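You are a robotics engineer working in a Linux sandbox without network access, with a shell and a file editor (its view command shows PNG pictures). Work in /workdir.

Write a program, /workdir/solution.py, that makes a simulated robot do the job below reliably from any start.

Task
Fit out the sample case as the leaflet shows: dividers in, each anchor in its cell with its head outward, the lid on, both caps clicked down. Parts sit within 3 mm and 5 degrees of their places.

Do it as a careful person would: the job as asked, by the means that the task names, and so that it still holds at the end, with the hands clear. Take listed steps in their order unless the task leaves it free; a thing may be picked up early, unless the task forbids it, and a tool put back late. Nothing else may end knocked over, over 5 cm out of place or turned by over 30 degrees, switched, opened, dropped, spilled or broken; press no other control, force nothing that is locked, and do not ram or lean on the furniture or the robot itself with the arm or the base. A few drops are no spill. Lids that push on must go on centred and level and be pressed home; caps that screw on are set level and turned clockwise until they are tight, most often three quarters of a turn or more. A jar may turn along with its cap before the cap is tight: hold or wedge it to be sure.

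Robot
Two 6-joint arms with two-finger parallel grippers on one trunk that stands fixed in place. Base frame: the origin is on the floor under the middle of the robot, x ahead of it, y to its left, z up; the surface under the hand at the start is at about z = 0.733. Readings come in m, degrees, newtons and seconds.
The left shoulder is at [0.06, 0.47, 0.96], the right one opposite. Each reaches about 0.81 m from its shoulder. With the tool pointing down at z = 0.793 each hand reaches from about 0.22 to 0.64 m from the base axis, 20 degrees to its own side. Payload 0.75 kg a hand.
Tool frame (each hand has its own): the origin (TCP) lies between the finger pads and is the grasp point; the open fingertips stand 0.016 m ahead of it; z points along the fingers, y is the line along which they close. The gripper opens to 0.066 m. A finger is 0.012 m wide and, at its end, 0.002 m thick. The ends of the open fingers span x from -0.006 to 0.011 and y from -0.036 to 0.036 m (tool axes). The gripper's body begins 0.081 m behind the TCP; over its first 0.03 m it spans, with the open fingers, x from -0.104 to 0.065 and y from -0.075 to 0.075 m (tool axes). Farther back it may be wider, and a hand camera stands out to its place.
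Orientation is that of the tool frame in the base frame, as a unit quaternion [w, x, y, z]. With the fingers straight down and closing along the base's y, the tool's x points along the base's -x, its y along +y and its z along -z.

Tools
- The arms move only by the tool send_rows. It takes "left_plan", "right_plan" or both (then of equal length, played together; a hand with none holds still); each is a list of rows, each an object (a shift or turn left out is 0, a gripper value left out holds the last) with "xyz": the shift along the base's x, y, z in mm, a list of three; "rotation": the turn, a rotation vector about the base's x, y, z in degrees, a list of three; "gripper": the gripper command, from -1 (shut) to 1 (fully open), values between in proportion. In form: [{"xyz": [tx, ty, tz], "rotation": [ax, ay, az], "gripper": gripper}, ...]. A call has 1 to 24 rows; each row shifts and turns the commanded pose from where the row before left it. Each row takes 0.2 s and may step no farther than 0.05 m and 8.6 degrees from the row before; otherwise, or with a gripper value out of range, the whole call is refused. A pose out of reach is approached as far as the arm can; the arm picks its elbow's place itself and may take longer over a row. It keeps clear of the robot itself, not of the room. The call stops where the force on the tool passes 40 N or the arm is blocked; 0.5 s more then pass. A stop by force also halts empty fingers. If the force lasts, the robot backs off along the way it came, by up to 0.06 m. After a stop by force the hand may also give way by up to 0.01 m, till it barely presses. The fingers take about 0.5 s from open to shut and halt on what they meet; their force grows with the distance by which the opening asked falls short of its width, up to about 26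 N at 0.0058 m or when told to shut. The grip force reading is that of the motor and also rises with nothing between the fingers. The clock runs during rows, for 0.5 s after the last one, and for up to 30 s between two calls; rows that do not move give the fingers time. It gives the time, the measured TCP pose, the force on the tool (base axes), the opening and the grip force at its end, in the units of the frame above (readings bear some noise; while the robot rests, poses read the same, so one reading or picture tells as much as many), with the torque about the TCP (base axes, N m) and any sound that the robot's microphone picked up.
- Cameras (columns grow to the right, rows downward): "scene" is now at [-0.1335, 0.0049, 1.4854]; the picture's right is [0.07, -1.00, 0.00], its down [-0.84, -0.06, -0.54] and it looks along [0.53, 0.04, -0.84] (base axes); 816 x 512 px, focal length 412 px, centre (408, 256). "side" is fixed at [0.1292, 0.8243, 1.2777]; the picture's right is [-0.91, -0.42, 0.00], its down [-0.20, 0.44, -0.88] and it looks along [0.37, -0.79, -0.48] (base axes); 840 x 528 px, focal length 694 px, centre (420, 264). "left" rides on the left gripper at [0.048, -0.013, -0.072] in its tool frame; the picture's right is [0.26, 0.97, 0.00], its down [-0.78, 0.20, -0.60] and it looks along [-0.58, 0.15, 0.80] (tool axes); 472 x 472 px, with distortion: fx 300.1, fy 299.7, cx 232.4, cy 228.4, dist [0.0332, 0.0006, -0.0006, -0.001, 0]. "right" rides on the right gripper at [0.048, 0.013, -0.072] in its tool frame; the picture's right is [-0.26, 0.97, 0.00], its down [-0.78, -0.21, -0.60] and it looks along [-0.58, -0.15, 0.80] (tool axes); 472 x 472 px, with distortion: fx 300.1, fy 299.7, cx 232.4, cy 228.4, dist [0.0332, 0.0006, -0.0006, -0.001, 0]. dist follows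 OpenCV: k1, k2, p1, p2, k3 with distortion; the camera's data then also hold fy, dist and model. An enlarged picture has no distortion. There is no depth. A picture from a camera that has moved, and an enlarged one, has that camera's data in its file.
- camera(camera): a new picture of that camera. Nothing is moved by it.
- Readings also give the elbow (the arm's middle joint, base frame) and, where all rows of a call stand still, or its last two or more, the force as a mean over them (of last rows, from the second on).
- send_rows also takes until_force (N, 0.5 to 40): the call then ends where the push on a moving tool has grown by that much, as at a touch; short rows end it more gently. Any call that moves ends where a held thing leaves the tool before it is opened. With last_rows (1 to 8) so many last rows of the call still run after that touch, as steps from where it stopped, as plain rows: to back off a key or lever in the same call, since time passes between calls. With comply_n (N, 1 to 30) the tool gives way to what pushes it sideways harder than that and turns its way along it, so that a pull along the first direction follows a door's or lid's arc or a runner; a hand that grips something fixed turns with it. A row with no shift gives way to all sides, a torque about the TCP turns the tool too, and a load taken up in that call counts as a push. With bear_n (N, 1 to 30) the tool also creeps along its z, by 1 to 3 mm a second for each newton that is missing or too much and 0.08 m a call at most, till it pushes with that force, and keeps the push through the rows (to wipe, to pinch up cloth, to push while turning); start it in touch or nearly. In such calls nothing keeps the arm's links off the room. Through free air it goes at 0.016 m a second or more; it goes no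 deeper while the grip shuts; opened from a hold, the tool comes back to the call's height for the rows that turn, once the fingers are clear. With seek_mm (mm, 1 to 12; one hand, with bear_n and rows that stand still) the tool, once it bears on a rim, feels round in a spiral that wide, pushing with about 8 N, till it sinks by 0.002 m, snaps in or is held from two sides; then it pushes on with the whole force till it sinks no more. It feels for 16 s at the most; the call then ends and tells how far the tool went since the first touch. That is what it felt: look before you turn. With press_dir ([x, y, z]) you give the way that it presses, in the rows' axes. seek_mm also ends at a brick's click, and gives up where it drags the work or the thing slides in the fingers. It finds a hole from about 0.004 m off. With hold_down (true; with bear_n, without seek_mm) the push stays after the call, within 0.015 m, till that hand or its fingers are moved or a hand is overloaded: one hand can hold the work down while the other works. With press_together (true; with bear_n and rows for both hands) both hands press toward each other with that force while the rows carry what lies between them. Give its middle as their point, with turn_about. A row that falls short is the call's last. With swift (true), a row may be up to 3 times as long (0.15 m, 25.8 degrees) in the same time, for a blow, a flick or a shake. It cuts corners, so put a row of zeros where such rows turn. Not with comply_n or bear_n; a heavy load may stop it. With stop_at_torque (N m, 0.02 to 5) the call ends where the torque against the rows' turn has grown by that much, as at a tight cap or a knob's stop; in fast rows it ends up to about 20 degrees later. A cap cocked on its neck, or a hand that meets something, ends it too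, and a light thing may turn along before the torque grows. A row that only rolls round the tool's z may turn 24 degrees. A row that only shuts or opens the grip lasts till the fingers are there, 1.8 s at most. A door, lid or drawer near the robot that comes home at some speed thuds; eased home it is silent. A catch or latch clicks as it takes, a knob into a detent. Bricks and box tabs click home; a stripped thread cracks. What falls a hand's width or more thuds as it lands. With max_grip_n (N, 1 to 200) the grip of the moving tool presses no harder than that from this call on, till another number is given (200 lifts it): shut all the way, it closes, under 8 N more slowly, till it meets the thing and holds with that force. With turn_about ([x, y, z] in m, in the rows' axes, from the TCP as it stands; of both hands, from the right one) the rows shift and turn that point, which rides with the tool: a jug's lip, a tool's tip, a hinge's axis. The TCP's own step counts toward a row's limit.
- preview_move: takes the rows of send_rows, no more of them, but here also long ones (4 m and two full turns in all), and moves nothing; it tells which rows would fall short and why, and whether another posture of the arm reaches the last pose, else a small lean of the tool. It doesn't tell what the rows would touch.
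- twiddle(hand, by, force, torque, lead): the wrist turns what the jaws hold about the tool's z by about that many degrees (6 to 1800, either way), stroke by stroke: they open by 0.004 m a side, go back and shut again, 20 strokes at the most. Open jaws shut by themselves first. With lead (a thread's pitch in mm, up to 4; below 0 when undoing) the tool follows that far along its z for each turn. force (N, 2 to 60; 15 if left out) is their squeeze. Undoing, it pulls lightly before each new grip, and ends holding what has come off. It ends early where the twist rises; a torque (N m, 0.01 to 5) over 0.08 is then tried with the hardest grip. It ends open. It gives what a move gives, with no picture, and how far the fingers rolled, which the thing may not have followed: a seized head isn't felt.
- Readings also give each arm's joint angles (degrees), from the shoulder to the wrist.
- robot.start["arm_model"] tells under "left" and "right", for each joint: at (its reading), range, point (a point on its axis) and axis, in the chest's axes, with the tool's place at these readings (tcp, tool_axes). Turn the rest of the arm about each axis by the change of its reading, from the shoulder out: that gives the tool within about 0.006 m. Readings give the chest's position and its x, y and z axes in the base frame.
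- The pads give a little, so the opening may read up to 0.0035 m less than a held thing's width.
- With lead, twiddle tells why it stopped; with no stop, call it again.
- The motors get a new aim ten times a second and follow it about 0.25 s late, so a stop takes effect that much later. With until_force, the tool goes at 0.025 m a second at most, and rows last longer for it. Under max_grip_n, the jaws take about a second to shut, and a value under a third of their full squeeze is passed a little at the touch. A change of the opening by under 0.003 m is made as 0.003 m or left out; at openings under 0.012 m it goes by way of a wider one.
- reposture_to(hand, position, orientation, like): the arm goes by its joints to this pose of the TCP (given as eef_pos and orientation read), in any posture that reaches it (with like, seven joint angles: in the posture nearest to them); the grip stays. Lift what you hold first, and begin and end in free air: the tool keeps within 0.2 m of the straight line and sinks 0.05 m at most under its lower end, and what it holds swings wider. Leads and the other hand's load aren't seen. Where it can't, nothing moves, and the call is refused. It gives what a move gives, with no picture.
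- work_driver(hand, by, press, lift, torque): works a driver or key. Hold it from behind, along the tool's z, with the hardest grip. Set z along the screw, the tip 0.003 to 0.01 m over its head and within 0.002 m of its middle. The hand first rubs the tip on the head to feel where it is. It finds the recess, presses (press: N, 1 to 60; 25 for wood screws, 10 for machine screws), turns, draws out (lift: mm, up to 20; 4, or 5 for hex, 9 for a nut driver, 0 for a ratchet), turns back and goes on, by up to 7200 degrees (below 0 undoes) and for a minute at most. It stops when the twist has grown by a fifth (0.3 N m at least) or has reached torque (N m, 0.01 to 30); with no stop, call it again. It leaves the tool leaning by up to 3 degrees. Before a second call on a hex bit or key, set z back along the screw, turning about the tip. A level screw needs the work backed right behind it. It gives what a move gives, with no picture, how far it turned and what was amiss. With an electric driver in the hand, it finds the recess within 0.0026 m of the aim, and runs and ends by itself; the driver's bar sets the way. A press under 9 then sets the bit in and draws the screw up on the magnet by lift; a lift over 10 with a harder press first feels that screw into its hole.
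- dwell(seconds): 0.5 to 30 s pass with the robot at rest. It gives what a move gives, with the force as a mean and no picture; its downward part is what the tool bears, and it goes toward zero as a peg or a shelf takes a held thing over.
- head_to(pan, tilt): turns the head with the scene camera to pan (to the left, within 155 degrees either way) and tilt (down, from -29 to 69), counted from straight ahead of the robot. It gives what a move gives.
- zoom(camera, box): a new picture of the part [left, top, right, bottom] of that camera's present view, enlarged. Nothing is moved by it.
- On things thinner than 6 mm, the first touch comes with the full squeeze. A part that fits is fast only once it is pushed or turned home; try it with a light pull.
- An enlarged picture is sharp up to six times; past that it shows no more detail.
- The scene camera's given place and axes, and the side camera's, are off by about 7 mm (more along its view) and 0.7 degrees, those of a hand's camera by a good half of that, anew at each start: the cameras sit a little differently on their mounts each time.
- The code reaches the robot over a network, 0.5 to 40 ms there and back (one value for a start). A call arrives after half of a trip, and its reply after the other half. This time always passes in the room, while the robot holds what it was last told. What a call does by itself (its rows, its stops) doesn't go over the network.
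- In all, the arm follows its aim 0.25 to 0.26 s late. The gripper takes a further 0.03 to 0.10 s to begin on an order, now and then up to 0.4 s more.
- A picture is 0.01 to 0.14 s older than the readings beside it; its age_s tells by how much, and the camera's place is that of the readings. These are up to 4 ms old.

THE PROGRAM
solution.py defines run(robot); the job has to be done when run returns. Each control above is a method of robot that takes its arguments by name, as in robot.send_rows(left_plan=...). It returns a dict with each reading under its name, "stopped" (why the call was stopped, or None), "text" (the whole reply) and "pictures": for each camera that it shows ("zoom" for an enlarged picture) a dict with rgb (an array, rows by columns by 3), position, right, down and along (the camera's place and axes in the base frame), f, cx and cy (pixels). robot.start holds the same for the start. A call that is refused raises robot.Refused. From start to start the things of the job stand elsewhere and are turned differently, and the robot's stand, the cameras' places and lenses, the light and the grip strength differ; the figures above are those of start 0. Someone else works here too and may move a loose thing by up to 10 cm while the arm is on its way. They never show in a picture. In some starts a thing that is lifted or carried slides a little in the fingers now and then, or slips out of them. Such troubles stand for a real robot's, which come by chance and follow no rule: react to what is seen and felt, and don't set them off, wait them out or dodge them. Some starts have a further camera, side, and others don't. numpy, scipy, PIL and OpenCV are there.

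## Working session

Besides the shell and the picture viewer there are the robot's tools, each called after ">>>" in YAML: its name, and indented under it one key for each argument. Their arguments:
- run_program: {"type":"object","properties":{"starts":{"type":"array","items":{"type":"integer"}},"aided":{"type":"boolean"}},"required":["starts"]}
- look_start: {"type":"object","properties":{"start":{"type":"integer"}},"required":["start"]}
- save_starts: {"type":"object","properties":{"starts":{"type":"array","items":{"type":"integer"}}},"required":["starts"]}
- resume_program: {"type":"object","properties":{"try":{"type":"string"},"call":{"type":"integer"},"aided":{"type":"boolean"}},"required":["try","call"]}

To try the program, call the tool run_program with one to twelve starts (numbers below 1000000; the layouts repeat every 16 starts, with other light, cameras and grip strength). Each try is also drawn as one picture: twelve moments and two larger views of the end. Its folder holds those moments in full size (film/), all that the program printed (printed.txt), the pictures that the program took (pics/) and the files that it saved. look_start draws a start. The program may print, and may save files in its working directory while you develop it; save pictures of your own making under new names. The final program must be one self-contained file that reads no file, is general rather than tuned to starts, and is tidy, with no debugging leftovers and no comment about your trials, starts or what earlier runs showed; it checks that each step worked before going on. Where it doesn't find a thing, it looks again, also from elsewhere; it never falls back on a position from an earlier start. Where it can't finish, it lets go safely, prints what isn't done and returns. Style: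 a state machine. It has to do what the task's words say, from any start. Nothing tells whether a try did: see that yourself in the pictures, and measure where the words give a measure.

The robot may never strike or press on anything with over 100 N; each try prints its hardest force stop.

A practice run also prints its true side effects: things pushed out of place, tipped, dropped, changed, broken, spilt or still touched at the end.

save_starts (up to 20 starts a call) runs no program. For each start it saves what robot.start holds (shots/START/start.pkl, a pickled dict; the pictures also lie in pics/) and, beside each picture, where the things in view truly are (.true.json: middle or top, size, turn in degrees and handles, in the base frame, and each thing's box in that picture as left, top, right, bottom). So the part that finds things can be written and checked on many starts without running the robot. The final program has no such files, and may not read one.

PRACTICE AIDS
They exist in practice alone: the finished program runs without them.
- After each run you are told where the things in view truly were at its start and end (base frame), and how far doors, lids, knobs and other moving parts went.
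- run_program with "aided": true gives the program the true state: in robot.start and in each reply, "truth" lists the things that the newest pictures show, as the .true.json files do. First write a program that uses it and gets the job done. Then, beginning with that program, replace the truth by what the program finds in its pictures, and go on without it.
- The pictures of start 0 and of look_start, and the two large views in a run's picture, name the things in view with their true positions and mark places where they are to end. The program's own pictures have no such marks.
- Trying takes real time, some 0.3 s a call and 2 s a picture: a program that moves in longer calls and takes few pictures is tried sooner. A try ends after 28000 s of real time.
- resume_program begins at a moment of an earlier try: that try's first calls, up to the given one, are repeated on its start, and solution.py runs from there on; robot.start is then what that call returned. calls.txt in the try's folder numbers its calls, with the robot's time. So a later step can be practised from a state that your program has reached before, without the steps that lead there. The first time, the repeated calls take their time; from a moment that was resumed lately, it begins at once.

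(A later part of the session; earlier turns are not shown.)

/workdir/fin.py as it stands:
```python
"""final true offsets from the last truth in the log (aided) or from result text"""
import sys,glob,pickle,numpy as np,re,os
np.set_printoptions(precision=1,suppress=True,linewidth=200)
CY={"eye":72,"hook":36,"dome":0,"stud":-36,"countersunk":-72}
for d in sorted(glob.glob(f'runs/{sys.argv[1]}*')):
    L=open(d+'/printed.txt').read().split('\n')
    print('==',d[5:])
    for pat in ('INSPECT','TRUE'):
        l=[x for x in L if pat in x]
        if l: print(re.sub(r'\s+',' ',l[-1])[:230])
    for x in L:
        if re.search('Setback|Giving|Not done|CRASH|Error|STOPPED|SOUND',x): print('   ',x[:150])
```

```bash
cd /workdir && cat src/80_bench.py
```

```text
# ---------------------------------------------------------------------------------------------- bench

TILES = [box((x, x + 390), (y, y + 440), (0, 40)) for x in (150, 500) for y in (-640, -220, 200)]
HAND_PLAY = spread(2, 2, 2, 0.6, 0.6, 0.6)
SLIPS = [spread(x=x, ry=angle) for x in (0, -11, 11) for angle in (0, -7, 7, -15, 15, -25, 25)][1:]
SEEN = 0.5  # the share of its outline by which a thing counts as seen


class Bench:
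    """Knows where the things on the table are, and keeps that up to date by looking."""

    def __init__(self, link, arms):
        self.link, self.arms = link, arms
        self.leaflet, self.case = Leaflet("leaflet", leaflet_shape()), Case("case", case_shape())
        self.rack, self.lid = Rack("rack", rack_shape()), Lid("lid", lid_shape())
        self.dividers = [Divider(self.rack, slot) for slot in range(5)]
        self.anchors = [Anchor(metal, head) for metal in CELL_X for head in CELL_Y]
        self.caps = [Cap(f"{which} cap", cap_shape()) for which in ("first", "second")]
        self.kit = [*self.dividers, *self.anchors, self.lid, *self.caps]
        self.parts = [self.leaflet, self.case, self.rack, *self.kit]
        self.table, self.levelled, self.label_seen = None, False, False
        self.link.act("head_to", pan=0, tilt=52)
        picture = self.link.picture("scene")
        self.camera = Camera("scene", picture, raised(given_pose(picture), -USUAL_TABLE_HEIGHT))
        self.platform = Body("platform", platform_shape(), inverse(given_pose(picture)), self.camera)
        View(self.camera, picture)

    def found(self):
        return [part for part in self.parts if part.known()]

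    def scenery(self):
        return [part for part in self.found() if all(part is not arm.held for arm in self.arms)]

    def group(self, part):
        """A part and what lies in it."""
        return [other for other in self.parts if other is part or other.found and other.parent is part]

    def free_seats(self, part):
        return [seat for seat in part.seats
                if not any(type(other) is type(part) and other.sits_in(seat) for other in self.kit if other is not part)]

    def bodies(self):
        return self.found() + [self.platform] + [body for arm in self.arms for body in arm.bodies]

    def close_up(self, points):
        return View(self.camera, self.link.picture("scene", self.camera.box_around(points)))

    def case_views(self, arms):
        """Close-ups of the case by the head's camera and by those of parked arms."""
        views = [self.close_up(self.case.corners(35))]
        self.follow(self.case, views[0])
        for arm in arms:
            arm.update()
            view = arm.view(apply(self.case.world(), box((-135, 135), (-100, 100), (0, 70))))
            if self.locate_hand(arm, view, 600) or self.locate_hand(arm, view, 600, lost=True):
                views.append(view)
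        return views

    # Finding things

    def survey(self):
        """Looks over the whole table with the head's camera."""
        overview = Overview([self.close_up(tile) for tile in TILES], self.table)
        self.confirm([part for part in self.scenery() if part.parent is None], overview.views)
        if not self.case.found:
            self.find(self.case, overview)
        if self.case.found and all(arm.calibrated for arm in self.arms):
            self.inspect()
        self.find_missing(overview)

    def confirm(self, parts, views):
        """Forgets the things that should be in sight and are not."""
        fits = [Fit(views, self.group(part), self.bodies(), {part: part.play * 4}, 4) for part in parts]
        for part, fit in zip(parts, fits):
            if len(fit.misfits()) > 20 and fit.share() < SEEN:
                fit.undo()
                part.found = False

    def inspect(self, closely=False):
        """Looks into the case from three sides: at its label, at what should be there, and for what has gone missing.

        Only when a hand looks in closely are things forgotten that don't show.
        """
        views = self.case_views(self.arms)
        hands = {view.camera.parent: HAND_PLAY for view in views[1:]}
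        Fit(views, self.scenery(), self.bodies(), {self.case: self.case.play, **hands}, 3)
        if not any(anchor.seated() for anchor in self.anchors):
            self.read_label(views)
        for part in self.kit:
            if part.in_case():
                fit = self.refit_in_case(part, views)
                part.found = not closely or len(fit.misfits()) < 20 or fit.share() > SEEN
        for part in self.kit:
            if not part.found:
                self.find_in_case(part, views)

    def read_label(self, views):
        """Turns the case's frame, if need be, so that the label is on its -y wall."""
        votes = 0
        for side, view in itertools.product((-1, 1), views):
            spots = apply(self.case.world(), box(range(-50, 51, 4), [side * CASE_Y], (12, 15, 22, 25)))
            local = apply(inverse(view.camera.world()), spots)
            pixels = view.pixels(local)
            seen = view.contains(pixels, 2) & (np.abs(view.cast(pixels, self.bodies())[0] - local[:, 2]) < 1)
            facing = side * unit((inverse(self.case.world()) @ view.camera.world())[:3, 3] - [0, side * CASE_Y, 0])[1]
            if seen.sum() > 30 and facing > 0.2:
                red = view.tints(view.sample(pixels[None, seen]))[0, :, :2].sum(axis=1) > 0.5
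                votes += side * facing * np.clip(red.mean() / 0.25 - 1, -1, 2)
        self.label_seen = self.label_seen or abs(votes) > 0.1
        if votes > 0.1:
            for part in self.parts:
                if part.parent is self.case:
                    part.pose = HALF_TURN @ part.pose
            self.case.pose = self.case.pose @ HALF_TURN

    def find_in_case(self, part, views):
        results = [(0.6, part.pose, part.parent, False)]
        for seat in self.free_seats(part):
            part.pose, part.parent, part.found = seat, self.case, True
            fit = self.refit_in_case(part, views)
            results.append((fit.share() * (fit.matches() > 25), part.pose, self.case, True))
        _, part.pose, part.parent, part.found = max(results, key=first)

    def refit_in_case(self, part, views):
        """Fits a part that is in the case. It is taken to rest at its seat's height unless it shows to be stuck higher."""
        last = part.pose
        if not part.seated():
            part.pose = min(part.seats, key=lambda seat: norm(part.miss(seat)))
        fit = self.refit(part, part, views, part.play * 6, [], part.strays)
        resting, part.pose = part.pose, last
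        perched = self.refit(part, part, views, spread(3, 3, 4, 3, 3, 2), [], part.perches if fit.share() < 0.6 else [])
        if not part.seated() and perched.share() > max(SEEN, fit.share() + 0.1):
            return perched
        part.pose = resting
        return fit

    def find_missing(self, overview):
        for part in (self.case, self.rack, self.lid, self.leaflet):
            if not part.found:
                self.find(part, overview)
        if not self.levelled:
            self.level(overview)
        racked = [divider for divider in self.dividers if divider.parent is self.rack and self.rack.found]
        for divider in racked:
            divider.found = True
        self.confirm(racked, overview.views)
        for metal in CELL_X:
            self.find_anchors([a for a in self.anchors if a.metal == metal and not a.found], overview)
        for cap in self.caps:
            if not cap.found:
                self.find(cap, overview)

    def level(self, overview):
        """Corrects the head camera's height and tilt so that the big things lie flat on the table."""
        free = {part: spread(20, 20, rz=2) if part.parent is None else spread(2, 0.3) for part in self.found()}
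        for reach in (6, 3):
            Fit(overview.views, [part for part in self.found() if part is not self.leaflet], self.bodies(),
                {**free, self.camera: spread(3, 3, 15, 1, 1, 1)}, reach)
        overview.layers.clear()
        self.table = overview.table = overview.find_table()
        self.levelled = True

    def try_poses(self, part, poses, views):
        """Fits a part that is not found yet from some poses. Gives the best share of its outline seen, and that pose."""
        targets, free = self.group(part), {part: spread(8, 8, rz=6)}
        if not self.levelled:
            free[self.camera] = spread(0, 0, 15)
        reaches, results = (25, 12, 4) if part.shape.high[1] > 50 else (12, 4), []
        for pose in poses:
            part.place(pose)
            fits = [Fit(views, targets, self.bodies() + targets, free, reach) for reach in reaches]
            pose, sight, eye = part.pose, part.middle() - self.camera.pose[:3, 3], self.camera.pose[2, 3]
            fits[0].undo()
            parallax = sight[:2] / sight[2] * (eye - self.camera.pose[2, 3])
            results.append((fits[-1].share(), shift(*parallax) @ pose))
        return max(results, key=first)

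    def find(self, part, overview):
        """Seeks a part by its own colours, and then as anything that covers as much of the table."""
        plan = [apply(inverse(part.world()), member.corners()) * [1, 1, 0] for member in self.group(part)]
        spots = (spot for pattern in (part.pattern, [(ANY_COLOUR, plan)])
                 for spot, _ in overview.search(pattern, part.height, self.bodies(), 3, part.turns))
        best = SEEN, part.pose, part.parent, False
        for spot in spots:
            share, pose = self.try_poses(part, [spot @ lie for lie in part.lies], overview.views)
            if part is self.rack:
                share, pose = self.try_poses(part, [pose @ shift(y=k * RACK_PITCH) for k in (-1, 0, 1)], overview.views)
            best = max(best, (share, pose, None, True), key=first)
            if share > 0.7:
                break
        _, part.pose, part.parent, part.found = best
        self.label_seen &= part is not self.case or any(anchor.seated() for anchor in self.anchors)

    def find_anchors(self, anchors, overview):
        """Finds anchors of one metal, and tells them apart by their outlines."""
        if not anchors:
            return
        spots = overview.search(anchors[0].pattern, Anchor.height, self.bodies(), len(anchors) + 1, Anchor.turns)
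        results = []
        for spot, _ in spots:
            views = overview.views
            if views[0].camera is self.camera:
                views = [self.close_up(apply(spot, patch(60, 20)))]
            results.append([self.try_poses(anchor, [spot @ lie for lie in anchor.lies], views) for anchor in anchors])
        shares = np.array([[share for share, _ in row] for row in results]).reshape(-1, len(anchors))
        for row, column in zip(*linear_sum_assignment(-np.maximum(shares, 0.6))):
            anchors[column].pose, anchors[column].found = results[row][column][1], shares[row, column] > 0.6

    # Looking from a hand

    def locate_hand(self, arm, view, depth=200, lost=False):
        """Fits a hand's pose to what its camera sees at about that depth. Tells whether it fitted."""
        doubt, predicted = arm.calibration.doubt(arm.drive.joints()) + lost * np.diag(3 * HAND_PLAY) ** 2, arm.hand.pose
        deviations = np.repeat([np.sqrt(np.trace(doubt[k:k + 3, k:k + 3]) / 3) for k in (0, 3)], 3)
        reach = min(25.0, 2.5 * (deviations[0] + depth * deviations[3]))
        guesses = np.random.default_rng(0).multivariate_normal(np.zeros(6), 2 * doubt, 24 if deviations[0] > 4 else 0)
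        results = []
        for guess in [np.zeros(6), *guesses]:
            arm.hand.pose = moved(predicted, guess)
            for distance in (reach, 8) if reach > 8 else (reach,):
                fit = Fit([view], self.scenery(), self.bodies(), {arm.hand: deviations}, distance)
            results.append((fit.share(), arm.hand.pose))
            if fit.share() > 0.7:
                break
        share, pose = max(results, key=first)
        arm.hand.pose = pose if share > 0.4 else predicted
        return share > 0.4

    def refit(self, part, frame, views, play, guesses, far_guesses=()):
        """Fits a part by moving a frame, from where that is and from guesses around it. Gives the best fit."""
        start, results = frame.pose, []
        for guess, enough in [(g, 0.93) for g in (spread(), *guesses)] + [(g, 0.7) for g in far_guesses]:
            if results and max(results, key=first)[0] > enough:
                break
            frame.pose = start
            frame.nudge(guess)
            for reach in (5, 3):
                fit = Fit(views, [part], self.bodies(), {frame: play}, reach)
            results.append((fit.share() - 0.01 * bool(results), frame.pose, fit))
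        _, frame.pose, fit = max(results, key=first)
        return fit

    def follow(self, part, view):
        """Refits a thing that may have shifted a little on the table, in a view of the head's camera."""
        before, results = part.pose, []
        for reach in (3, 12, 25):
            part.pose = before
            Fit([view], [part], self.bodies(), {part: spread(reach, reach, rz=reach / 3)}, reach)
            fit = Fit([view], [part], self.bodies(), {part: spread(1, 1, rz=0.3)}, 3)
            if len(fit.misfits()) < 20 or fit.share() > 0.72:
                return
            results.append((fit.share(), part.pose))
        share, part.pose = max(results, key=first)
        if share < SEEN:
            part.pose = before
            raise Setback(f"the {part.name} is not where it was")

    def look(self, arm, part=None):
        """Measures the hand, the part that it holds or is about to take, and what lies around them."""
        around = arm.hand.pose[:3, 3] if part is None else part.middle()
        at_case = part is not None and norm(around - self.case.middle()) < 170
        views = [arm.view()] + (self.case_views([other for other in self.arms if other is not arm]) if at_case else
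                                [self.close_up(apply(shift(*around[:2], 30), patch(130, 200)))])
        free = {other: other.play for other in self.scenery()}
        free.update({view.camera.parent: HAND_PLAY for view in views if view.camera is not self.camera})
        if not self.locate_hand(arm, views[0]) and part is None:
            raise Setback(f"the {arm.side} camera does not see what it should")
        if part is not None:
            if part is arm.held:
                fit = self.refit(part, arm.grip, views, spread(3, 0.4, 3, 1, 4, 0.5), SLIDES, SLIPS)
                free[arm.grip] = spread(1, 0.3, 1, 0.5, 1, 0.3)
            elif part.parent is self.case:
                fit = self.refit_in_case(part, views)
            else:
                fit = self.refit(part, part, views, part.play * 6, part.strays)
            if fit.share() < 0.4:
                raise Setback(f"the {part.name} is not where it was")
        fit = Fit(views, self.found(), self.bodies(), free, 3)
        for each in self.arms:
            if each.hand in free:
                each.seen_at(fit.covariance(each.hand) if fit.share(camera=each.camera) > 0.4 else None)
        return fit

    def search(self, arm):
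        """Looks for missing things with the camera of a hand."""
        view = arm.view()
        self.locate_hand(arm, view)
        overview = Overview([view])
        self.table = overview.table = overview.table | self.table
        self.find_missing(overview)
```

```bash
cd /workdir && cat src/20_models.py | sed -n 95,216p; cat replay.py; cat tmp/t44.py
```

```text
    return np.roll(rings, axis, axis=1)


def plate(outline):
    return np.array([[x, y, z] for x, z in outline for y in (-1.5, 1.5)], float)


def case_shape():
    inner_x, inner_y, heights = CASE_X - WALL, CASE_Y - WALL, (FLOOR, RIM)
    pieces = [(WOOD, box((-CASE_X, CASE_X), (-CASE_Y, CASE_Y), (0, FLOOR - 0.1))),
              (FELT, box((-inner_x - 3, inner_x + 3), (-inner_y - 3, inner_y + 3), (1, FLOOR)))]
    stops = (-inner_y - 5,) + GROOVES + (inner_y + 5,)
    for s in (-1, 1):
        pieces += [(WOOD, box((-CASE_X, CASE_X), (s * (inner_y + 3), s * CASE_Y), heights)),
                   (WOOD, box((s * (inner_x + 3), s * CASE_X), (-CASE_Y, CASE_Y), heights)),
                   (WOOD, box((s * CASE_X, s * (PIN_X + 9)), (-12, 12), (0, RIM))),
                   (BRASS, lathe([(RIM, 4), (PIN_TOP - 1.5, 4), (PIN_TOP, 2.5)], 2) + [s * PIN_X, 0, 0])]
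        pieces += [(WOOD, box((t * 1.9, t * inner_x), (s * inner_y, s * (inner_y + 3)), heights))
                   for t in (-1, 1)]
        pieces += [(WOOD, box((s * inner_x, s * (inner_x + 3)), (a + 1.9, b - 1.9), heights))
                   for a, b in zip(stops, stops[1:])]
    return Shape(pieces)


def divider_shape(colour, half, slots, slots_up):
    """A divider along x, with the middle of its lower edge at the origin."""
    top, middle = DIVIDER_HEIGHT, DIVIDER_HEIGHT / 2
    outlines = [[(-half, middle), (-half, 1.5), (1.5 - half, 0), (half - 1.5, 0), (half, 1.5), (half, middle)]]
    stops = (-half - 1.9,) + slots + (half + 1.9,)
    for a, b in zip(stops, stops[1:]):
        a, b = a + 1.9, b - 1.9
        outlines.append([(a, middle), (a, top - 2.5), (a + 1.5, top), (b - 1.5, top), (b, top - 2.5), (b, middle)])
    return Shape([(colour, plate([(x, z if slots_up else top - z) for x, z in outline])) for outline in outlines])


def rack_shape():
    """The rack's slots run along x; the cross divider's slot lies at its -y end."""
    pieces = [(RACK, box((-75, 75), (-64, 64), (0, RACK_FLOOR)))]
    stops = [-66] + [RACK_PITCH * i for i in range(-2, 3)] + [66]
    for x, (a, b) in itertools.product((-60, 60), zip(stops, stops[1:])):
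        pieces.append((RACK, box((x - 10, x + 10), (a + 2, b - 2), (RACK_FLOOR, RACK_FLOOR + 9))))
    return Shape(pieces)


def lid_shape():
    pieces = [(BLACK, box((-HANDLE_X, HANDLE_X), (-HANDLE_Y, HANDLE_Y), (LID_PANE, HANDLE_TOP)))]
    for s in (-1, 1):
        pieces.append((RED, box((-LID_X, LID_X), (s * (LID_Y - LID_FRAME), s * LID_Y), (0, LID_HEIGHT))))
        pieces += [(RED, box((s * (LID_X - LID_FRAME), s * LID_X), (t * 14, t * LID_Y), (0, LID_HEIGHT)))
                   for t in (-1, 1)]
    return Shape(pieces)


def cap_shape():
    return Shape([(BLACK, lathe([(0, CAP_RADIUS), (CAP_HEIGHT - 2.5, CAP_RADIUS), (CAP_HEIGHT, 7)], 2, 32))])


def anchor_shape(metal, head):
    """An anchor along x, with its middle at the origin and its head toward +x."""
    at, tail = WASHER_AT[head], -49.5 if head in ("eye", "hook") else -49.0
    solids = [lathe([(tail, SLEEVE_RADIUS), (tail + 12, 5.5)], 0),
              lathe([(tail + 12, SLEEVE_RADIUS), (at, SLEEVE_RADIUS)], 0)]
    if head == "countersunk":
        solids.append(lathe([(at - 6, SLEEVE_RADIUS), (at, WASHER_RADIUS), (at + 2, WASHER_RADIUS)], 0))
    else:
        solids += [lathe([(at, WASHER_RADIUS), (at + 2.2, WASHER_RADIUS)], 0),
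                   lathe([(at + 2.2, 9.0), (at + 10, 9.0)], 0, 12)]
    if head == "stud":
        solids.append(lathe([(41, 4.7), (47.5, 4.7), (49, 3.5)], 0, 12))
    elif head == "dome":
        solids.append(lathe([(37, 8), (41, 8), (44, 7.4), (46.6, 5.7), (48.4, 3.1), (49, 0.8)], 0, 12))
    elif head != "countersunk":
        solids.append(lathe([(20, 3.5), (25, 3.5)], 0, 8))
        section = lathe([(0, 3.3)], 0, 10) + [0, -10.5, 0]
        angles = np.linspace(-60, 170, 11) if head == "hook" else np.linspace(0, 360, 16)
        rings = [apply(shift(x=34.7) @ turn(z=(a + 90) * DEG), section) for a in angles]
        solids += [np.vstack(pair) for pair in zip(rings, rings[1:])]
    return Shape([(metal, solid) for solid in solids])


def lying_anchor(head, roll):
    """The pose of an anchor that rests on its tail and its washer, over the spot under its middle. roll: degrees."""
    slope = (WASHER_RADIUS - SLEEVE_RADIUS) / (WASHER_AT[head] + 49)
    return shift(z=SLEEVE_RADIUS + 49 * slope) @ turn(y=-np.arctan(slope)) @ turn(x=roll * DEG)


def finger_shape(side, colour, margin=0.0):
    """A finger in the tool's axes, with the inner edge of its tip at y = 0. Its root is known only roughly."""
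    def solid(sections, margin):
        return np.vstack([box((x0 - margin, x1 + margin), (side * (y0 - margin), side * (y1 + margin)), [FINGERTIP - h])
                          for h, x0, x1, y0, y1 in sections])

    sections = [(-margin, 0.5, 10.4, 0.0, 2.0), (52, -18.3, 20.8, 5.2, 24.6), (62, -31, 26, 6.0, 31),
                (80, -31, 26, 7.5, 31)]
    if margin:
        return Shape([(colour, solid(sections, margin))])
    return Shape([(colour, solid(sections[:2], 0)), (UNKNOWN, solid([(49, *sections[1][1:]), sections[1]], 1.5))])


def palm_shape():
    return Shape([(UNKNOWN, box((-22, 22), (-78, 78), (-95, -66))),
                  (UNKNOWN, box((-38, 38), (-30, 30), (-225, -90))),
                  (UNKNOWN, box((-118, -30), (-24, 24), (-132, -86))),
                  (UNKNOWN, box((22, 66), (-24, 24), (-115, -69)))])


def forearm_shape():
    """From the wrist, at the origin, along x to the elbow."""
    return Shape([(UNKNOWN, box((-30, 320), (-40, 40), (-35, 35)))])


def platform_shape():
    """The plate on which the arms stand, in the base frame."""
    return Shape([(UNKNOWN, box((-60, 178), (-640, 640), (790, 833)))])


def leaflet_shape():
    """The board leans toward +x. Only its lower part is seen against the table."""
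    return Shape([(colour, apply(turn(y=32 * DEG), box((0, 4), (-212, 212), heights)))
                  for colour, heights in ((PAPER, (0, 110)), (UNKNOWN, (110, 304)))])


"""Replay(run).at(i): bench as it was before the look whose last picture is log entry i"""
from core import *; import core, data, pickle, copy
exec(open('/workdir/dev.py').read().split('def tpose')[0]); exec('def frames_of' + open('/workdir/dev.py').read().split('def frames_of')[1].split('def snap')[0])
class Replay:
    class Refused(Exception): pass
    def __init__(s, run):
        s.log, P = data.load(run); s.P = {o['i']: o for o in P}; s.start = dict(s.log[0][2]); s.start['pictures'] = {c: dict(p, rgb=np.zeros(p['shape'])) for c, p in s.start['pictures'].items()}
        s.snaps = {i: o['snap'][-1] for i, (n, k, o) in enumerate(s.log) if 'snap' in o}; s.i = 0
        s.link = Link(s); s.b = b = Bench(s.link, [Arm(s.link, k) for k in ('left', 'right')])
    def head_to(s, **k): return s.start
    def zoom(s, camera, box):
        s.i = min(i for i in s.P if i > s.i and s.P[i]['cam'] == camera); return dict(pictures={'zoom': data.pic(s.P[s.i])})
    def at(s, i):
        s.i = i = max(k for k in s.snaps if k < i); S = s.snaps[i]; F = frames_of(s.b); s.link.readings = s.P[min(k for k in s.P if k > i)]['last']
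        for n, (pose, par, found, tint) in S['frames'].items(): F[n].pose, F[n].parent, F[n].found, F[n].table_tint = pose, F.get(par), found, tint
        for a in s.b.arms:
            c = a.calibration; c.errors, c.covariance, a.correction, h = S['arms'][a.side]; a.plan = Plan(a, F[h], None, None, True) if h else None; a.calibrated = True; c.chain = c.given.adjusted(c.errors); c.sightings = []
        s.b.table = S['table']; w = S['what']; s.what = w
        if w[0] == 'look': s.arm, s.part = s.b.arms[w[1] == 'right'], F.get(w[2])
        return s.b
    def look(s, i): s.at(i); return s.b.look(s.arm, s.part, *s.what[3], **s.what[4])
import pickle,sys,glob,re,numpy as np
for d in sorted(glob.glob(f'runs/{sys.argv[1]}*')):
    try: log=pickle.load(open(d+'/log.pkl','rb'))
    except Exception: continue
    def ext(j,nm):
        while True:
            T={x['name']:x for x in log[j][2].get('truth') or []}
            if nm in T and log[j][0] in('zoom','start'): return round(1000*np.diff(T[nm]['foot_top_z'])[0])
            j-=1
    out={}
    for l in open(d+'/printed.txt'):
        m=re.match(r' *(\d+) +\d+ (SEAT|SEATED|ASIDE) (\w+ %s anchor) (.*) roll (\S+)'%sys.argv[2],l)
        if m:
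            i=int(m[1]); o=out.setdefault(m[3],[])
            if m[2]=='SEATED': o.append('held %d'%ext(i-5,m[3]))
            o.append('%s %d (%s)'%(m[2].lower(),ext(i,m[3]),m[5]))
    for nm in out: print(d[-3:],nm[:4],' '.join(out[nm]),'end',ext(len(log)-1,nm))
print([x for x in log[0][2]['truth'] if 'hook' in x['name']][0])
```

```bash
cd /workdir && sed -n 130,299p src/30_vision.py
```

```text
        return cv2.remap(self.rgb, pixels[..., 0], pixels[..., 1], cv2.INTER_LINEAR, borderMode=cv2.BORDER_REPLICATE)

    def cast(self, pixels, bodies):
        """The depth and the colour that the models predict at the pixels, and whether that lies behind a pane."""
        rays, eye = self.rays(pixels), self.camera.world()
        depth, colour, pane_depth = np.full(len(rays), np.inf), np.full(len(rays), TABLE), np.inf
        for body in bodies:
            local = inverse(body.world()) @ eye
            its_depth, its_colour = body.shape.hit(local[:3, 3], rays @ local[:3, :3].T)
            nearer = its_depth < depth
            depth[nearer], colour[nearer] = its_depth[nearer], its_colour[nearer]
            if body.pane:
                pane_depth = body.pane.hit(local[:3, 3], rays @ local[:3, :3].T)[0]
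        return depth, colour, pane_depth < depth

    def silhouette(self, body, count):
        """Points spread along the silhouettes of a body's pieces (camera frame), and their outward normals."""
        shape, local = body.shape, inverse(self.camera.world()) @ body.world()
        facing = shape.planes @ inverse(local)[:, 3] > 0
        edges = shape.edges[facing[shape.edges[:, 2]] != facing[shape.edges[:, 3]]]
        a, b = apply(local, shape.points[edges[:, 0]]), apply(local, shape.points[edges[:, 1]])
        across = np.cross(a, b)
        across *= -np.sign(np.sum(across * apply(local, shape.middles[edges[:, 4]]), axis=1))[:, None]
        low, high = (5 - self.centre) / self.f, (self.size - 6 - self.centre) / self.f
        walls = np.array([[1, 0, -low[0]], [0, 1, -low[1]], [-1, 0, high[0]], [0, -1, high[1]]])
        at_a, rate = a @ walls.T, (b - a) @ walls.T + 1e-12
        begin = np.maximum(np.where(rate > 0, -at_a / rate, 0).max(axis=1), 0)
        end = np.minimum(np.where(rate < 0, -at_a / rate, 1).min(axis=1), 1)
        seen = end > begin
        a, b, across = (a + (b - a) * begin[:, None])[seen], (a + (b - a) * end[:, None])[seen], across[seen]
        lengths = np.linalg.norm(self.pixels(b) - self.pixels(a), axis=1)
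        spacing, ends = max(3.0, lengths.sum() / count), np.cumsum(lengths)
        marks = np.arange(spacing / 2, lengths.sum() - 1e-6, spacing)
        edge = np.searchsorted(ends, marks)
        share = ((ends[edge] - marks) / lengths[edge])[:, None]
        weight_a, weight_b = share / a[edge, 2:], (1 - share) / b[edge, 2:]
        normals = across[edge, :2] / (np.linalg.norm(across[edge, :2], axis=1, keepdims=True) + 1e-12)
        return (a[edge] * weight_a + b[edge] * weight_b) / (weight_a + weight_b), normals


class Outline:
    """The places where a view should show a body's edge, and the matching edges that it shows near them."""

    def __init__(self, view, body, bodies, reach):
        self.view, self.body, self.reach = view, body, int(np.ceil(reach))
        local, normals = view.silhouette(body, 1600 if len(body.shape.pieces) > 20 else 450)
        pixels = view.pixels(local)
        probes = [pixels + normals * offset for offset in (-EDGE_MARGIN, 0.4, EDGE_MARGIN + 1)]
        depth, colour, veiled = (v.reshape(3, -1) for v in view.cast(np.vstack(probes), bodies))
        keep = ((depth[1] > local[:, 2] * (1 - 2 / view.f) - 0.5) & (colour[1] == colour[2])
                & (colour[0] != colour[2]) & np.isin(colour[0], body.shape.colours) & np.all(colour != UNKNOWN, axis=0))
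        self.points = apply(inverse(body.world()) @ view.camera.world(), local[keep])
        self.pixels, self.normals = pixels[keep], normals[keep]
        self.colours, self.veiled = colour[::2, keep, None], veiled[::2, keep, None, None]
        self.count = int(keep.sum())
        self.offsets, self.quality = self.find_edges() if self.count else (None, None)
        self.misfit = np.full(self.count, np.inf)

    def find_edges(self):
        """Along each normal, the offsets of the three likeliest edges, and how likely they are."""
        margin, depth = EDGE_MARGIN, MIRROR_DEPTH if SILVER in self.body.shape.colours else 0
        steps = np.arange(-self.reach - margin - depth, self.reach + margin + 1)
        line = self.pixels[:, None] + steps[None, :, None] * self.normals[:, None]
        along = (self.normals[:, ::-1] * [1, -1])[:, None]
        rgb = np.mean([self.view.sample(line + along * k) for k in (-1.5, 0, 1.5)], axis=0)
        tint = self.view.tints(rgb)
        plain, in_cell = (unlikeness(tint, np.where(self.veiled, PANE_PALETTE[self.colours], palette[self.colours]))
                          for palette in (PALETTE, CELL_PALETTE))
        as_inside, as_outside = np.minimum(plain, in_cell + 2)
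        inward = 1 / (1 + ((as_inside + 3) / (as_outside + 3)) ** 2)
        within, without = inward / (1 + (as_inside / 30) ** 2), (1 - inward) / (1 + (as_outside / 30) ** 2)
        match = (np.max([within[:, k:k + 2 * self.reach + 1] for k in range(depth + 1)], axis=0)
                 * without[:, depth + 2 * margin:])
        change = rgb[:, depth + 2:] - rgb[:, depth:-2]
        change = np.linalg.norm(change - 0.7 * change.mean(axis=2, keepdims=True), axis=2)
        before, here, after = (change[:, margin - 1 + k:change.shape[1] - margin + 1 + k] for k in (-1, 0, 1))
        score = match * ((here >= before) & (here > after)) * here / (here + 6)
        best = np.argsort(-score, axis=1)[:, :3]
        fraction = (after - before) / (2 * np.maximum(2 * here - before - after, 1e-6))
        return best - self.reach + np.take_along_axis(fraction, best, 1), np.take_along_axis(score, best, 1)

    def common_shift(self):
        """The offsets along the normals under the one shift in the picture that suits the most edges."""
        width = max(1.5, self.reach / 7)
        steps = np.arange(-7, 8) * self.reach / 7
        shifts = np.array([s for s in itertools.product(steps, steps) if norm(s) <= self.reach + 0.1])
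        offsets = shifts @ self.normals.T
        votes = (self.quality / (1 + ((self.offsets - offsets[..., None]) / width) ** 2)).max(axis=2).sum(axis=1)
        return offsets[np.argmax(votes * (1 - 0.15 * np.linalg.norm(shifts, axis=1) / self.reach))]

    def equations(self, frames, width, expected=0.0):
        """The misfits in pixels, their weights, and how they change with small motions of the frames."""
        view, eye = self.view, self.view.camera.world()
        world = apply(self.body.world(), self.points)
        local = apply(inverse(eye), world)
        misfits = self.offsets - np.sum((view.pixels(local) - self.pixels) * self.normals, axis=1)[:, None]
        weights = self.quality * (self.quality > 0.08) / (1 + ((misfits.T - expected).T / width) ** 2) ** 2
        pick = np.arange(self.count), weights.argmax(axis=1)
        self.misfit = np.where(weights[pick] > 0, misfits[pick], np.inf)
        slope = np.column_stack([self.normals, -np.sum(self.normals * local[:, :2], axis=1) / local[:, 2]])
        slope = (slope * view.f / local[:, 2:]) @ eye[:3, :3].T
        rows = np.zeros((self.count, 6 * len(frames)))
        for i, frame in enumerate(frames):
            sign = (frame in self.body.lineage()) - (frame in view.camera.lineage())
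            if sign:
                pose = frame.world()
                rows[:, 6 * i:6 * i + 3] = sign * slope @ pose[:3, :3]
                rows[:, 6 * i + 3:6 * i + 6] = sign * np.cross(world - pose[:3, 3], slope) @ pose[:3, :3]
        variance = EDGE_DOUBT[0] ** 2 + (EDGE_DOUBT[1] * view.scale_at(self.body)) ** 2
        return misfits[pick], weights[pick] / variance, rows


class Fit:
    """Moves the free frames until the targets' outlines lie on the edges that the views show.

    free gives for each such frame how far it may be off, as standard deviations in its level axes.
    bodies are all that may be in the pictures. reach is how far off an edge is sought, in mm at the target.
    """

    def __init__(self, views, targets, bodies, free, reach):
        self.frames = list(free)
        self.before = [frame.pose for frame in self.frames]
        self.stiffness = block_diag(*[frame.level_axes().T @ np.diag(1 / np.maximum(free[frame], 1e-5) ** 2)
                                      @ frame.level_axes() for frame in self.frames])
        self.information = self.stiffness
        reaches = [reach]
        while reaches[-1] > 1.6:
            reaches.append(reaches[-1] / 3)
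        for stage, distance in enumerate(reaches):
            outlines = (Outline(view, body, bodies, np.clip(distance * view.scale_at(body), 4, 70))
                        for view in views for body in targets)
            self.outlines = [outline for outline in outlines if outline.count >= 4]
            if stage == 0 and reach > 2:
                self.step(0.3, [outline.common_shift() for outline in self.outlines])
            for width in (0.4, 0.25, 0.15, 0.1):
                self.step(width)

    def step(self, width, expected=None):
        local = [difference(inverse(before) @ frame.pose, np.eye(4)) for frame, before in zip(self.frames, self.before)]
        matrix, vector = self.stiffness.copy(), -self.stiffness @ np.concatenate(local)
        for i, outline in enumerate(self.outlines):
            misfits, weights, rows = outline.equations(self.frames, max(1.2, width * outline.reach),
                                                       0.0 if expected is None else expected[i])
            matrix += rows.T @ (rows * weights[:, None])
            vector += rows.T @ (weights * misfits)
        self.information = matrix
        for frame, change in zip(self.frames, np.linalg.solve(matrix, vector).reshape(-1, 6)):
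            frame.pose = frame.pose @ moved(np.eye(4), change)

    def misfits(self, body=None, camera=None):
        return np.concatenate([np.zeros(0)] + [o.misfit for o in self.outlines
                                               if body in (None, o.body) and camera in (None, o.view.camera)])

    def matches(self, body=None, camera=None):
        """How many points of the outline lie on an edge."""
        return int(np.sum(np.abs(self.misfits(body, camera)) < 1.5))

    def share(self, body=None, camera=None):
        """The share of the outline that lies on an edge."""
        return self.matches(body, camera) / max(len(self.misfits(body, camera)), 10)

    def covariance(self, frame):
        at = 6 * self.frames.index(frame)
        return np.linalg.inv(self.information)[at:at + 6, at:at + 6]

    def undo(self):
        for frame, pose in zip(self.frames, self.before):
            frame.pose = pose
```

```bash
cd /workdir && ./py tmp/t44.py 034 hook; ./py fin.py 034; cat tmp/common.py
```

```text
124 gold aside 32 (0) seat 42 (-78) held 37 seated 37 (-90) end 38
124 silv aside 32 (180) seat 32 (-81) held 32 seated 39 (-89) end 41
125 gold aside 32 (2) seat 42 (-77) held 41 seated 38 (-90) end 38
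125 silv aside 32 (1) seat 40 (-82) held 38 seated 38 (-89) end 38
126 gold aside 32 (1) seat 41 (-79) held 40 seated 38 (-91) end 38
126 silv aside 32 (-1) seat 45 (-59) held 37 seated 37 (-89) end 38
127 gold aside 32 (1) seat 41 (-78) held 43 seated 41 (-98) end 37
127 silv aside 32 (0) seat 45 (-58) held 38 seated 38 (-89) end 37
128 gold aside 32 (0) seat 45 (-59) held 38 seated 37 (-91) end 38
128 silv aside 32 (0) seat 39 (-91) held 37 seated 37 (-90) end 38
129 gold aside 32 (3) seat 39 (-86) held 39 seated 37 (-91) end 37
129 silv aside 32 (1) seat 45 (-58) held 37 seated 41 (-83) end 37
130 gold aside 33 (-0) seat 42 (-94) held 40 seated 37 (-89) end 37
130 silv aside 33 (1) seat 41 (-81) held 43 seated 38 (-89) end 37
131 gold aside 32 (1) seat 40 (-82) held 38 seated 40 (-96) end 38
131 silv aside 32 (-0) seat 39 (-91) held 38 seated 41 (-100) end 38
132 gold aside 32 (1) seat 41 (-91) held 40 seated 37 (-90) end 37
132 silv aside 32 (0) seat 43 (-59) held 46 seated 41 (-96) end 38
133 gold aside 32 (3) seat 40 (-83) held 39 seated 38 (-89) end 38
133 silv aside 32 (1) seat 41 (-87) held 43 seated 39 (-87) end 38
134 gold aside 33 (2) seat 46 (-55) held 40 seated 44 (-85) end 37
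134 silv aside 33 (0) seat 38 (-87) held 38 seated 38 (-89) end 37
135 gold aside 32 (1) seat 45 (-59) held 38 seated 37 (-90) end 38
135 silv aside 32 (0) seat 40 (-54) held 45 seated 41 (-97) end 38
{'name': 'gold hook anchor', 'centre': [0.458, 0.212, 0.75], 'size': [0.024, 0.029, 0.099], 'yaw': 86.0, 'tilt': 85, 'foot_top_z': [0.734, 0.766]}
== 034_start124
1184 1646 INSPECT x [-0. 0.3 1.8 1. -0.5 -0.1 -1.1 -0.6 -0.2 -0.4] y [ 0. 0.2 0.5 0.1 0. 2.9 3.5 -1. -0. 0.5] not seated [] [ 0.4 -0.3 0. 0.4 0.1 -0. ] [0.8 0.3 0. 0.8 0.3 0. ] [-0.9 0. -0. -0.9 0. -0. ]
1184 1646 TRUE x [-0.6 0.5 2. 1. -0.1 0. 1.1 -0.1 0. 0.1] y [ -0.6 -0.1 0.4 0.2 0. -32.3 39.9 -0.7 -0.1 0.6]
    1102 1525    SOUND heard: snap
    1172 1628    SOUND heard: snap
    Not done: silver hook anchor (off its place).
== 034_start125
1497 2264 INSPECT x [ 0.4 0.9 0.2 0.3 0.3 -0.4 0. -1.5 -1.1 0.1] y [-0.4 1.8 0.5 -0.3 1. -0.3 -0.3 -2.8 -1.9 0.5] not seated [] [ 0.7 -0.2 0. 0.7 -0.6 -0. ] [-0.9 0.1 -0. -0.9 0.1 -0. ] [0.8 0.2 0. 0.8 0.2 0. ]
1497 2264 TRUE x [ 0. 0. -0.5 -0.5 -0.5 -0. -0. -1.5 -1.5 -0.5] y [-1. 1. 0. -1. 1. -1. -1. -4. -3. 0.]
     820 1124    STOPPED stopped in row 2 (left hand): the force on the tool passed its limit at 40 N (the readings are from after the stop); the commande
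    Setback: the left arm stopped: stopped in row 2 (left hand): the force on the tool passed its limit at 40 N (the readings are from after the stop); th
    Setback: the first cap is not where it was.
    1412 2156    SOUND heard: snap
    1486 2252    SOUND heard: snap
    Not done: silver dome anchor (off its place).
== 034_start126
1176 1582 INSPECT x [-0.1 -0.1 1. 0.4 0.3 0. -0.6 -0.2 -0.2 1.4] y [ 0.1 0.1 0.3 0.2 1. 0.1 0.3 0.5 -1.2 0.3] not seated [] [ 0.7 -0.9 -0. 0.7 -0.1 0. ] [-1. 0.1 -0. -1. 0.1 -0. ] [0.7 0. 0. 0.7 0. 0. ]
1176 1582 TRUE x [-0.4 -0.5 1.1 0. -0.9 1.5 0.5 0.1 -0.3 -0. ] y [ 0.4 0.1 0.6 0.4 1.2 -0.2 -0.4 0.3 -2.1 -0.4]
    1043 1400    SOUND heard: snap
    1165 1569    SOUND heard: snap
== 034_start127
1387 2066 INSPECT x [ 0.1 1. -0.6 -0.2 -0.4 -1.4 -0.6 -0.2 0.2 -1.6] y [-0.5 4.5 1.1 -0.5 -0. 0.9 -0.5 0.1 -0.1 1.3] not seated [] [ 0.1 0.1 0. 0.1 -0.7 -0. ] [-0.7 -0.3 0. -0.7 -0.3 0. ] [ 1. -0.2 0. 1. -0.2 0. ]
1387 2066 TRUE x [-0.6 0.6 -1.3 -1.8 -1.2 -1.3 -0.3 -0.3 -0.3 -2. ] y [-0.6 4.8 1.7 -0.3 0.7 0.2 -1.6 -0.6 -0.4 1. ]
    1297 1945    SOUND heard: snap
    1376 2054    SOUND heard: snap
    Not done: gold hook anchor (off its place).
== 034_start128
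1564 2197 INSPECT x [-0.1 0.9 2.3 0.3 -0.4 0.1 0.4 -0. 0.1 -0.5] y [-0.4 0.4 -2.9 -0. 0.3 0. 0.1 0.2 -0.3 -0.1] not seated [] [-0.3 0.5 -0. -0.3 0.5 0. ] [0.5 0.2 0. 0.5 0.2 0. ] [-0.9 -0.1 -0. -0.9 -0.1 -0. ]
1564 2197 TRUE x [-0.5 0.7 2.6 0.7 -0. 1.5 0.8 0.5 0.8 0.1] y [ 0.1 0.1 -2.8 0.1 0. 0. -0. -0. -0.1 -0.1]
    1483 2082    SOUND heard: snap
    1552 2179    SOUND heard: snap
    Not done: gold dome anchor (off its place).
== 034_start129
1431 2055 INSPECT x [-0.3 -0.4 0.6 -0.1 0.3 0.6 0.7 0.5 -0.9 1.4] y [-0.8 -0.1 0.2 -0.2 0.2 0.1 -0.4 -0. 1.8 0.2] not seated [] [-0.4 -0.1 -0. -0.4 0.1 0. ] [-1. 0.1 -0. -1. 0.1 -0. ] [0.7 0.2 0. 0.7 0.2 0. ]
1431 2055 TRUE x [-1.2 -0.6 1.5 0.1 0.7 1.7 1.4 0.5 0.1 1.8] y [-1. -1. 0.1 -1. 0. 0. -0. -0. 2. -0. ]
    1352 1959    SOUND heard: snap
    1420 2043    SOUND heard: snap
== 034_start130
1360 1845 INSPECT x [ 0.5 0.2 -0.9 2.6 0.3 0.1 0.5 0. -1. -0.3] y [ 0.6 1.7 -0.6 1. -0.6 0.6 -3.4 -0.4 -0. 0.2] not seated [] [-0.5 0. -0. -0.5 0. 0. ] [ 0.8 -0.2 -0. 0.8 -0.2 -0. ] [-0.2 -0.3 0. -0.2 -0.3 0. ]
1360 1845 TRUE x [ 0.5 0.7 -0.5 2.6 -0. 1.4 0.9 0.5 -1.2 0.1] y [ 1.1 2.1 0. 2.1 0. 1. -3. -0. -0.1 -0.1]
    1278 1735    SOUND heard: snap
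    1349 1833    SOUND heard: snap
    Not done: silver hook anchor (off its place).
== 034_start131
1294 1745 INSPECT x [-0.3 -0.6 0.4 0. -0.3 -0.2 -1. -0.6 -0.2 0.1] y [ 1.4 -0.2 1.2 -0. 0.6 -2.3 -0.5 1.1 0.1 0.5] not seated [] [ 0.5 -1. -0. 0.5 -0.5 0. ] [0.8 0. 0. 0.8 0. 0. ] [-0.8 -0. -0. -0.8 -0. -0. ]
1294 1745 TRUE x [-1.2 -0.6 0.5 0.1 -0.3 -0.3 -0.6 -0.5 0.1 0.7] y [ 1. -1. 1. 0. 0. -2. -0. 1. -0. 1.]
    1207 1625    SOUND heard: snap
    1282 1727    SOUND heard: snap
== 034_start132
1138 1603 INSPECT x [-0.5 -0.5 1.5 0.9 -0.1 -0.2 -0.7 -1.4 -1.3 -0.1] y [-0.4 0.7 -0.1 -0.3 -0.1 -0.3 -4.6 0.6 1.4 -0.3] not seated [] [ 0.1 0.3 0. 0.1 -0.8 -0. ] [ 0.8 -0.2 -0. 0.8 -0.2 -0. ] [-0.7 -0.1 0. -0.7 -0.1 0. ]
1138 1603 TRUE x [-1.2 -0.6 1.5 1.1 -0.3 -0.3 -0.6 -1.5 -1.9 -0.2] y [-1. 0. 0.1 0. 0. -0. -5. 0.9 0.9 -0. ]
    1045 1480    SOUND heard: snap
    1127 1591    SOUND heard: snap
    Not done: silver hook anchor (off its place).
== 034_start133
1340 1818 INSPECT x [ 0.3 -0. 1. 1.8 0.1 0.3 -0.8 0.5 0.5 -0.4] y [ 0.6 0.8 -1.6 0.1 0.3 0.7 -1.7 1.2 0.2 0.3] not seated [] [ 0.8 -0.3 0. 0.8 -0.8 -0. ] [-1. 0. -0. -1. 0. -0.] [0.6 0.2 0. 0.6 0.2 0. ]
1340 1818 TRUE x [-0.7 -1.3 0.5 1.9 0.3 0.2 -0.4 0.5 -0.1 -0.7] y [ 1. 1. -1. -0.1 1. 1. -1.9 2. 0. 1. ]
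    1250 1700    SOUND heard: snap
    1329 1806    SOUND heard: snap
== 034_start134
1281 1830 INSPECT x [ 0. 0. 0.2 -0.3 0.6 -0.5 0.2 0.2 -0.8 -0.5] y [-0.3 0.6 -0.3 -1.5 0.4 0.2 -0.6 0.8 -0.5 0.3] not seated [] [ 0.3 0.2 -0. 0.3 0.6 0. ] [-0.8 -0. -0. -0.8 -0. -0. ] [0.8 0.2 0. 0.8 0.2 0. ]
1281 1830 TRUE x [-0.6 0.1 0.2 -0.4 0.5 0.1 0.7 -0.1 -1.6 -0.8] y [ 0.3 1. 0.7 -0.5 1.2 -0.2 -0.5 0.2 -0.8 0.8]
    1195 1718    SOUND heard: snap
    1270 1818    SOUND heard: snap
== 034_start135
1238 1658 INSPECT x [ 0.9 0.4 -0.1 0.5 -0.3 -1.1 -0.9 0.3 -0.9 -1.1] y [-0.9 -0.3 1.6 0.1 0.9 -0.8 -4.2 0.4 0.3 0.3] not seated [] [-0.4 -0.9 -0. -0.4 -0.7 0. ] [-0.8 -0.1 0. -0.8 -0.1 0. ] [ 1. -0.3 -0. 1. -0.3 -0. ]
1238 1658 TRUE x [ 0.3 -0.1 -0. 1. 0.6 -0.3 -0.2 0.7 -0.6 0.2] y [-0.3 0.4 2.2 0.1 0.9 0.1 -3.1 0.9 1.6 1.4]
    1150 1535    SOUND heard: snap
    1226 1640    SOUND heard: snap
    Not done: silver hook anchor (off its place).

def _look(s,f,arm,part=None):
    say('look',arm.side[0],part.name if part else '',*['%.2f'%v for v in [f.share(p,c) for p in (None,part) for c in (arm.camera,s.camera,s.arms[arm is s.arms[0]].camera)]],'dh',(difference(arm.hand.pose,s._h)/U).round(1),*(('grip',(difference(arm.grip.pose,PINCH)/U).round(1)) if arm.held else ())); overlay(f,'')
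hook(Bench,'look',after=_look,before=lambda s,arm,part=None:setattr(s,'_h',arm.hand.pose))
hook(Arm,'go',after=lambda s,r,*g,**k:say('  go',g[-1][:3,3].round(0),'miss',(difference(s.hand.pose,g[-1])/U).round(1)))
hook(Arm,'set_gap',after=lambda s,r,g:say('  gap',round(g,1),'->',round(s.gap,1),s.drive.reading('finger_force')))
hook(Arm,'press',after=lambda s,r,g:say('  pressed',g,r,s.hand.pose[:3,3],[(np.array(l[2][s.side+'_eef_pos'])*1000).round(1).tolist() for l in RB.log[-3:]],RB.log[-3][2][s.side+'_force']))
hook(Worker,'sink',after=lambda s,r,p,*h:say('  sink',h,s.miss(p).round(1).ravel()))
def true_of(part):
    if not RB.truth: return
    C=tpose(RB.truth['wooden sample case']); C[2,3]=RB.truth['wooden sample case']['foot_top_z'][0]*1000
    T=RB.whites if 'long' in part.name else [RB.truth.get({'cross divider':'red cross divider'}.get(part.name,part.name))]
    if T[0] is None: return
    me=apply(inverse(B.case.world()),part.middle()); L=min((inverse(C)@tpose(t) for t in T),key=lambda L:norm(L[:3,3]-me))
    return min(((L[:3,3]-apply(s,(part.shape.low+part.shape.high)/2)).round(1) for s in part.seats),key=norm)
def seen_of(p): return min((p.miss(s) for s in p.seats),key=norm).round(1).ravel() if p.parent is B.case and p.found else None
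hook(Worker,'seat',after=lambda s,r,p:say('SEATED',p.part.name,seen_of(p.part),'true',true_of(p.part),'roll %.0f'%(roll_of(p.part.world())/DEG)),before=lambda s,p:say('SEAT',p.part.name,p.arm.side,(np.arcsin(p.part.hand_at(p.grasp)[2,:2])/DEG).round(),'roll %.0f'%(roll_of(p.part.world())/DEG)))
hook(Worker,'set_aside',before=lambda s,p:say('ASIDE',p.part.name,p.arm.side,p.part.middle().round(),(np.arcsin(p.part.hand_at(p.grasp)[2,:2])/DEG).round(),p.target[:3,3].round(),'roll %.0f'%(roll_of(p.part.world())/DEG)),after=lambda s,r,p:say('LAID',p.part.name,(difference(inverse(p.target)@p.part.world(),np.eye(4))/U).round(1)))
hook(Worker,'slide_case',before=lambda s,p:say('SLIDE',p.arm.side,p.grasp.pose[:3,3].round(),len(p.target),[(*t[:2,3].round().tolist(),round(yaw_of(t)/DEG)) for t in (p.target[0],p.target[-1])]))
hook(Worker,'roll_to_centre',before=lambda s,p:setattr(s,'_o',(p.part.off_centre().round(1),true_of(p.part))),after=lambda s,r,p:say('ROLLED',p.part.name,p.arm.side,p.grasp.gap,*s._o,'->',Anchor.off_centre(p.part).round(1),true_of(p.part)))
hook(Worker,'click_down',after=lambda s,r,p:say('CLICKED',p.part.name,p.arm.side,r,seen_of(p.part)))
hook(Bench,'survey',before=lambda s:snap(s,'survey'),after=lambda s,r:say('SURVEY missing',[p.name for p in s.parts if not p.known()],'case',s.case.pose[:2,3].round(),round(yaw_of(s.case.pose)/DEG),s.label_seen,RB.truth.get('wooden sample case',{}).get('yaw')))
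def _insp(s,r,**k):
    A=[a for a in s.anchors if a.seated()]
    if A: say('INSPECT x',np.array([a.off_centre()[0] for a in A]).round(1),'y',np.array([a.off_centre()[1] for a in A]).round(1),'not seated',[p.name for p in s.kit if not p.seated()][:4],*[seen_of(p) for p in s.kit[-3:] if p.parent is s.case])
    if A and RB.truth: say('   TRUE x',np.array([true_of(a)[0] for a in A]),'y',np.array([true_of(a)[1] for a in A]))
hook(Bench,'inspect',before=lambda s,**k:snap(s,'inspect'),after=_insp)
hook(Bench,'search',before=lambda s,a:snap(s,'search',a.side),after=lambda s,r,a:say('SEARCH',a.side,'missing',[p.name for p in s.parts if not p.known()]))
def _init(s,r,rb):
    global B,P,W,J
    J,B,P,W=s,s.bench,s.planner,s.worker
hook(Job,'__init__',after=_init)
hook(Job,'run',after=lambda s,r:say('RESULT undone',[p.name for p in s.undone()]))
```

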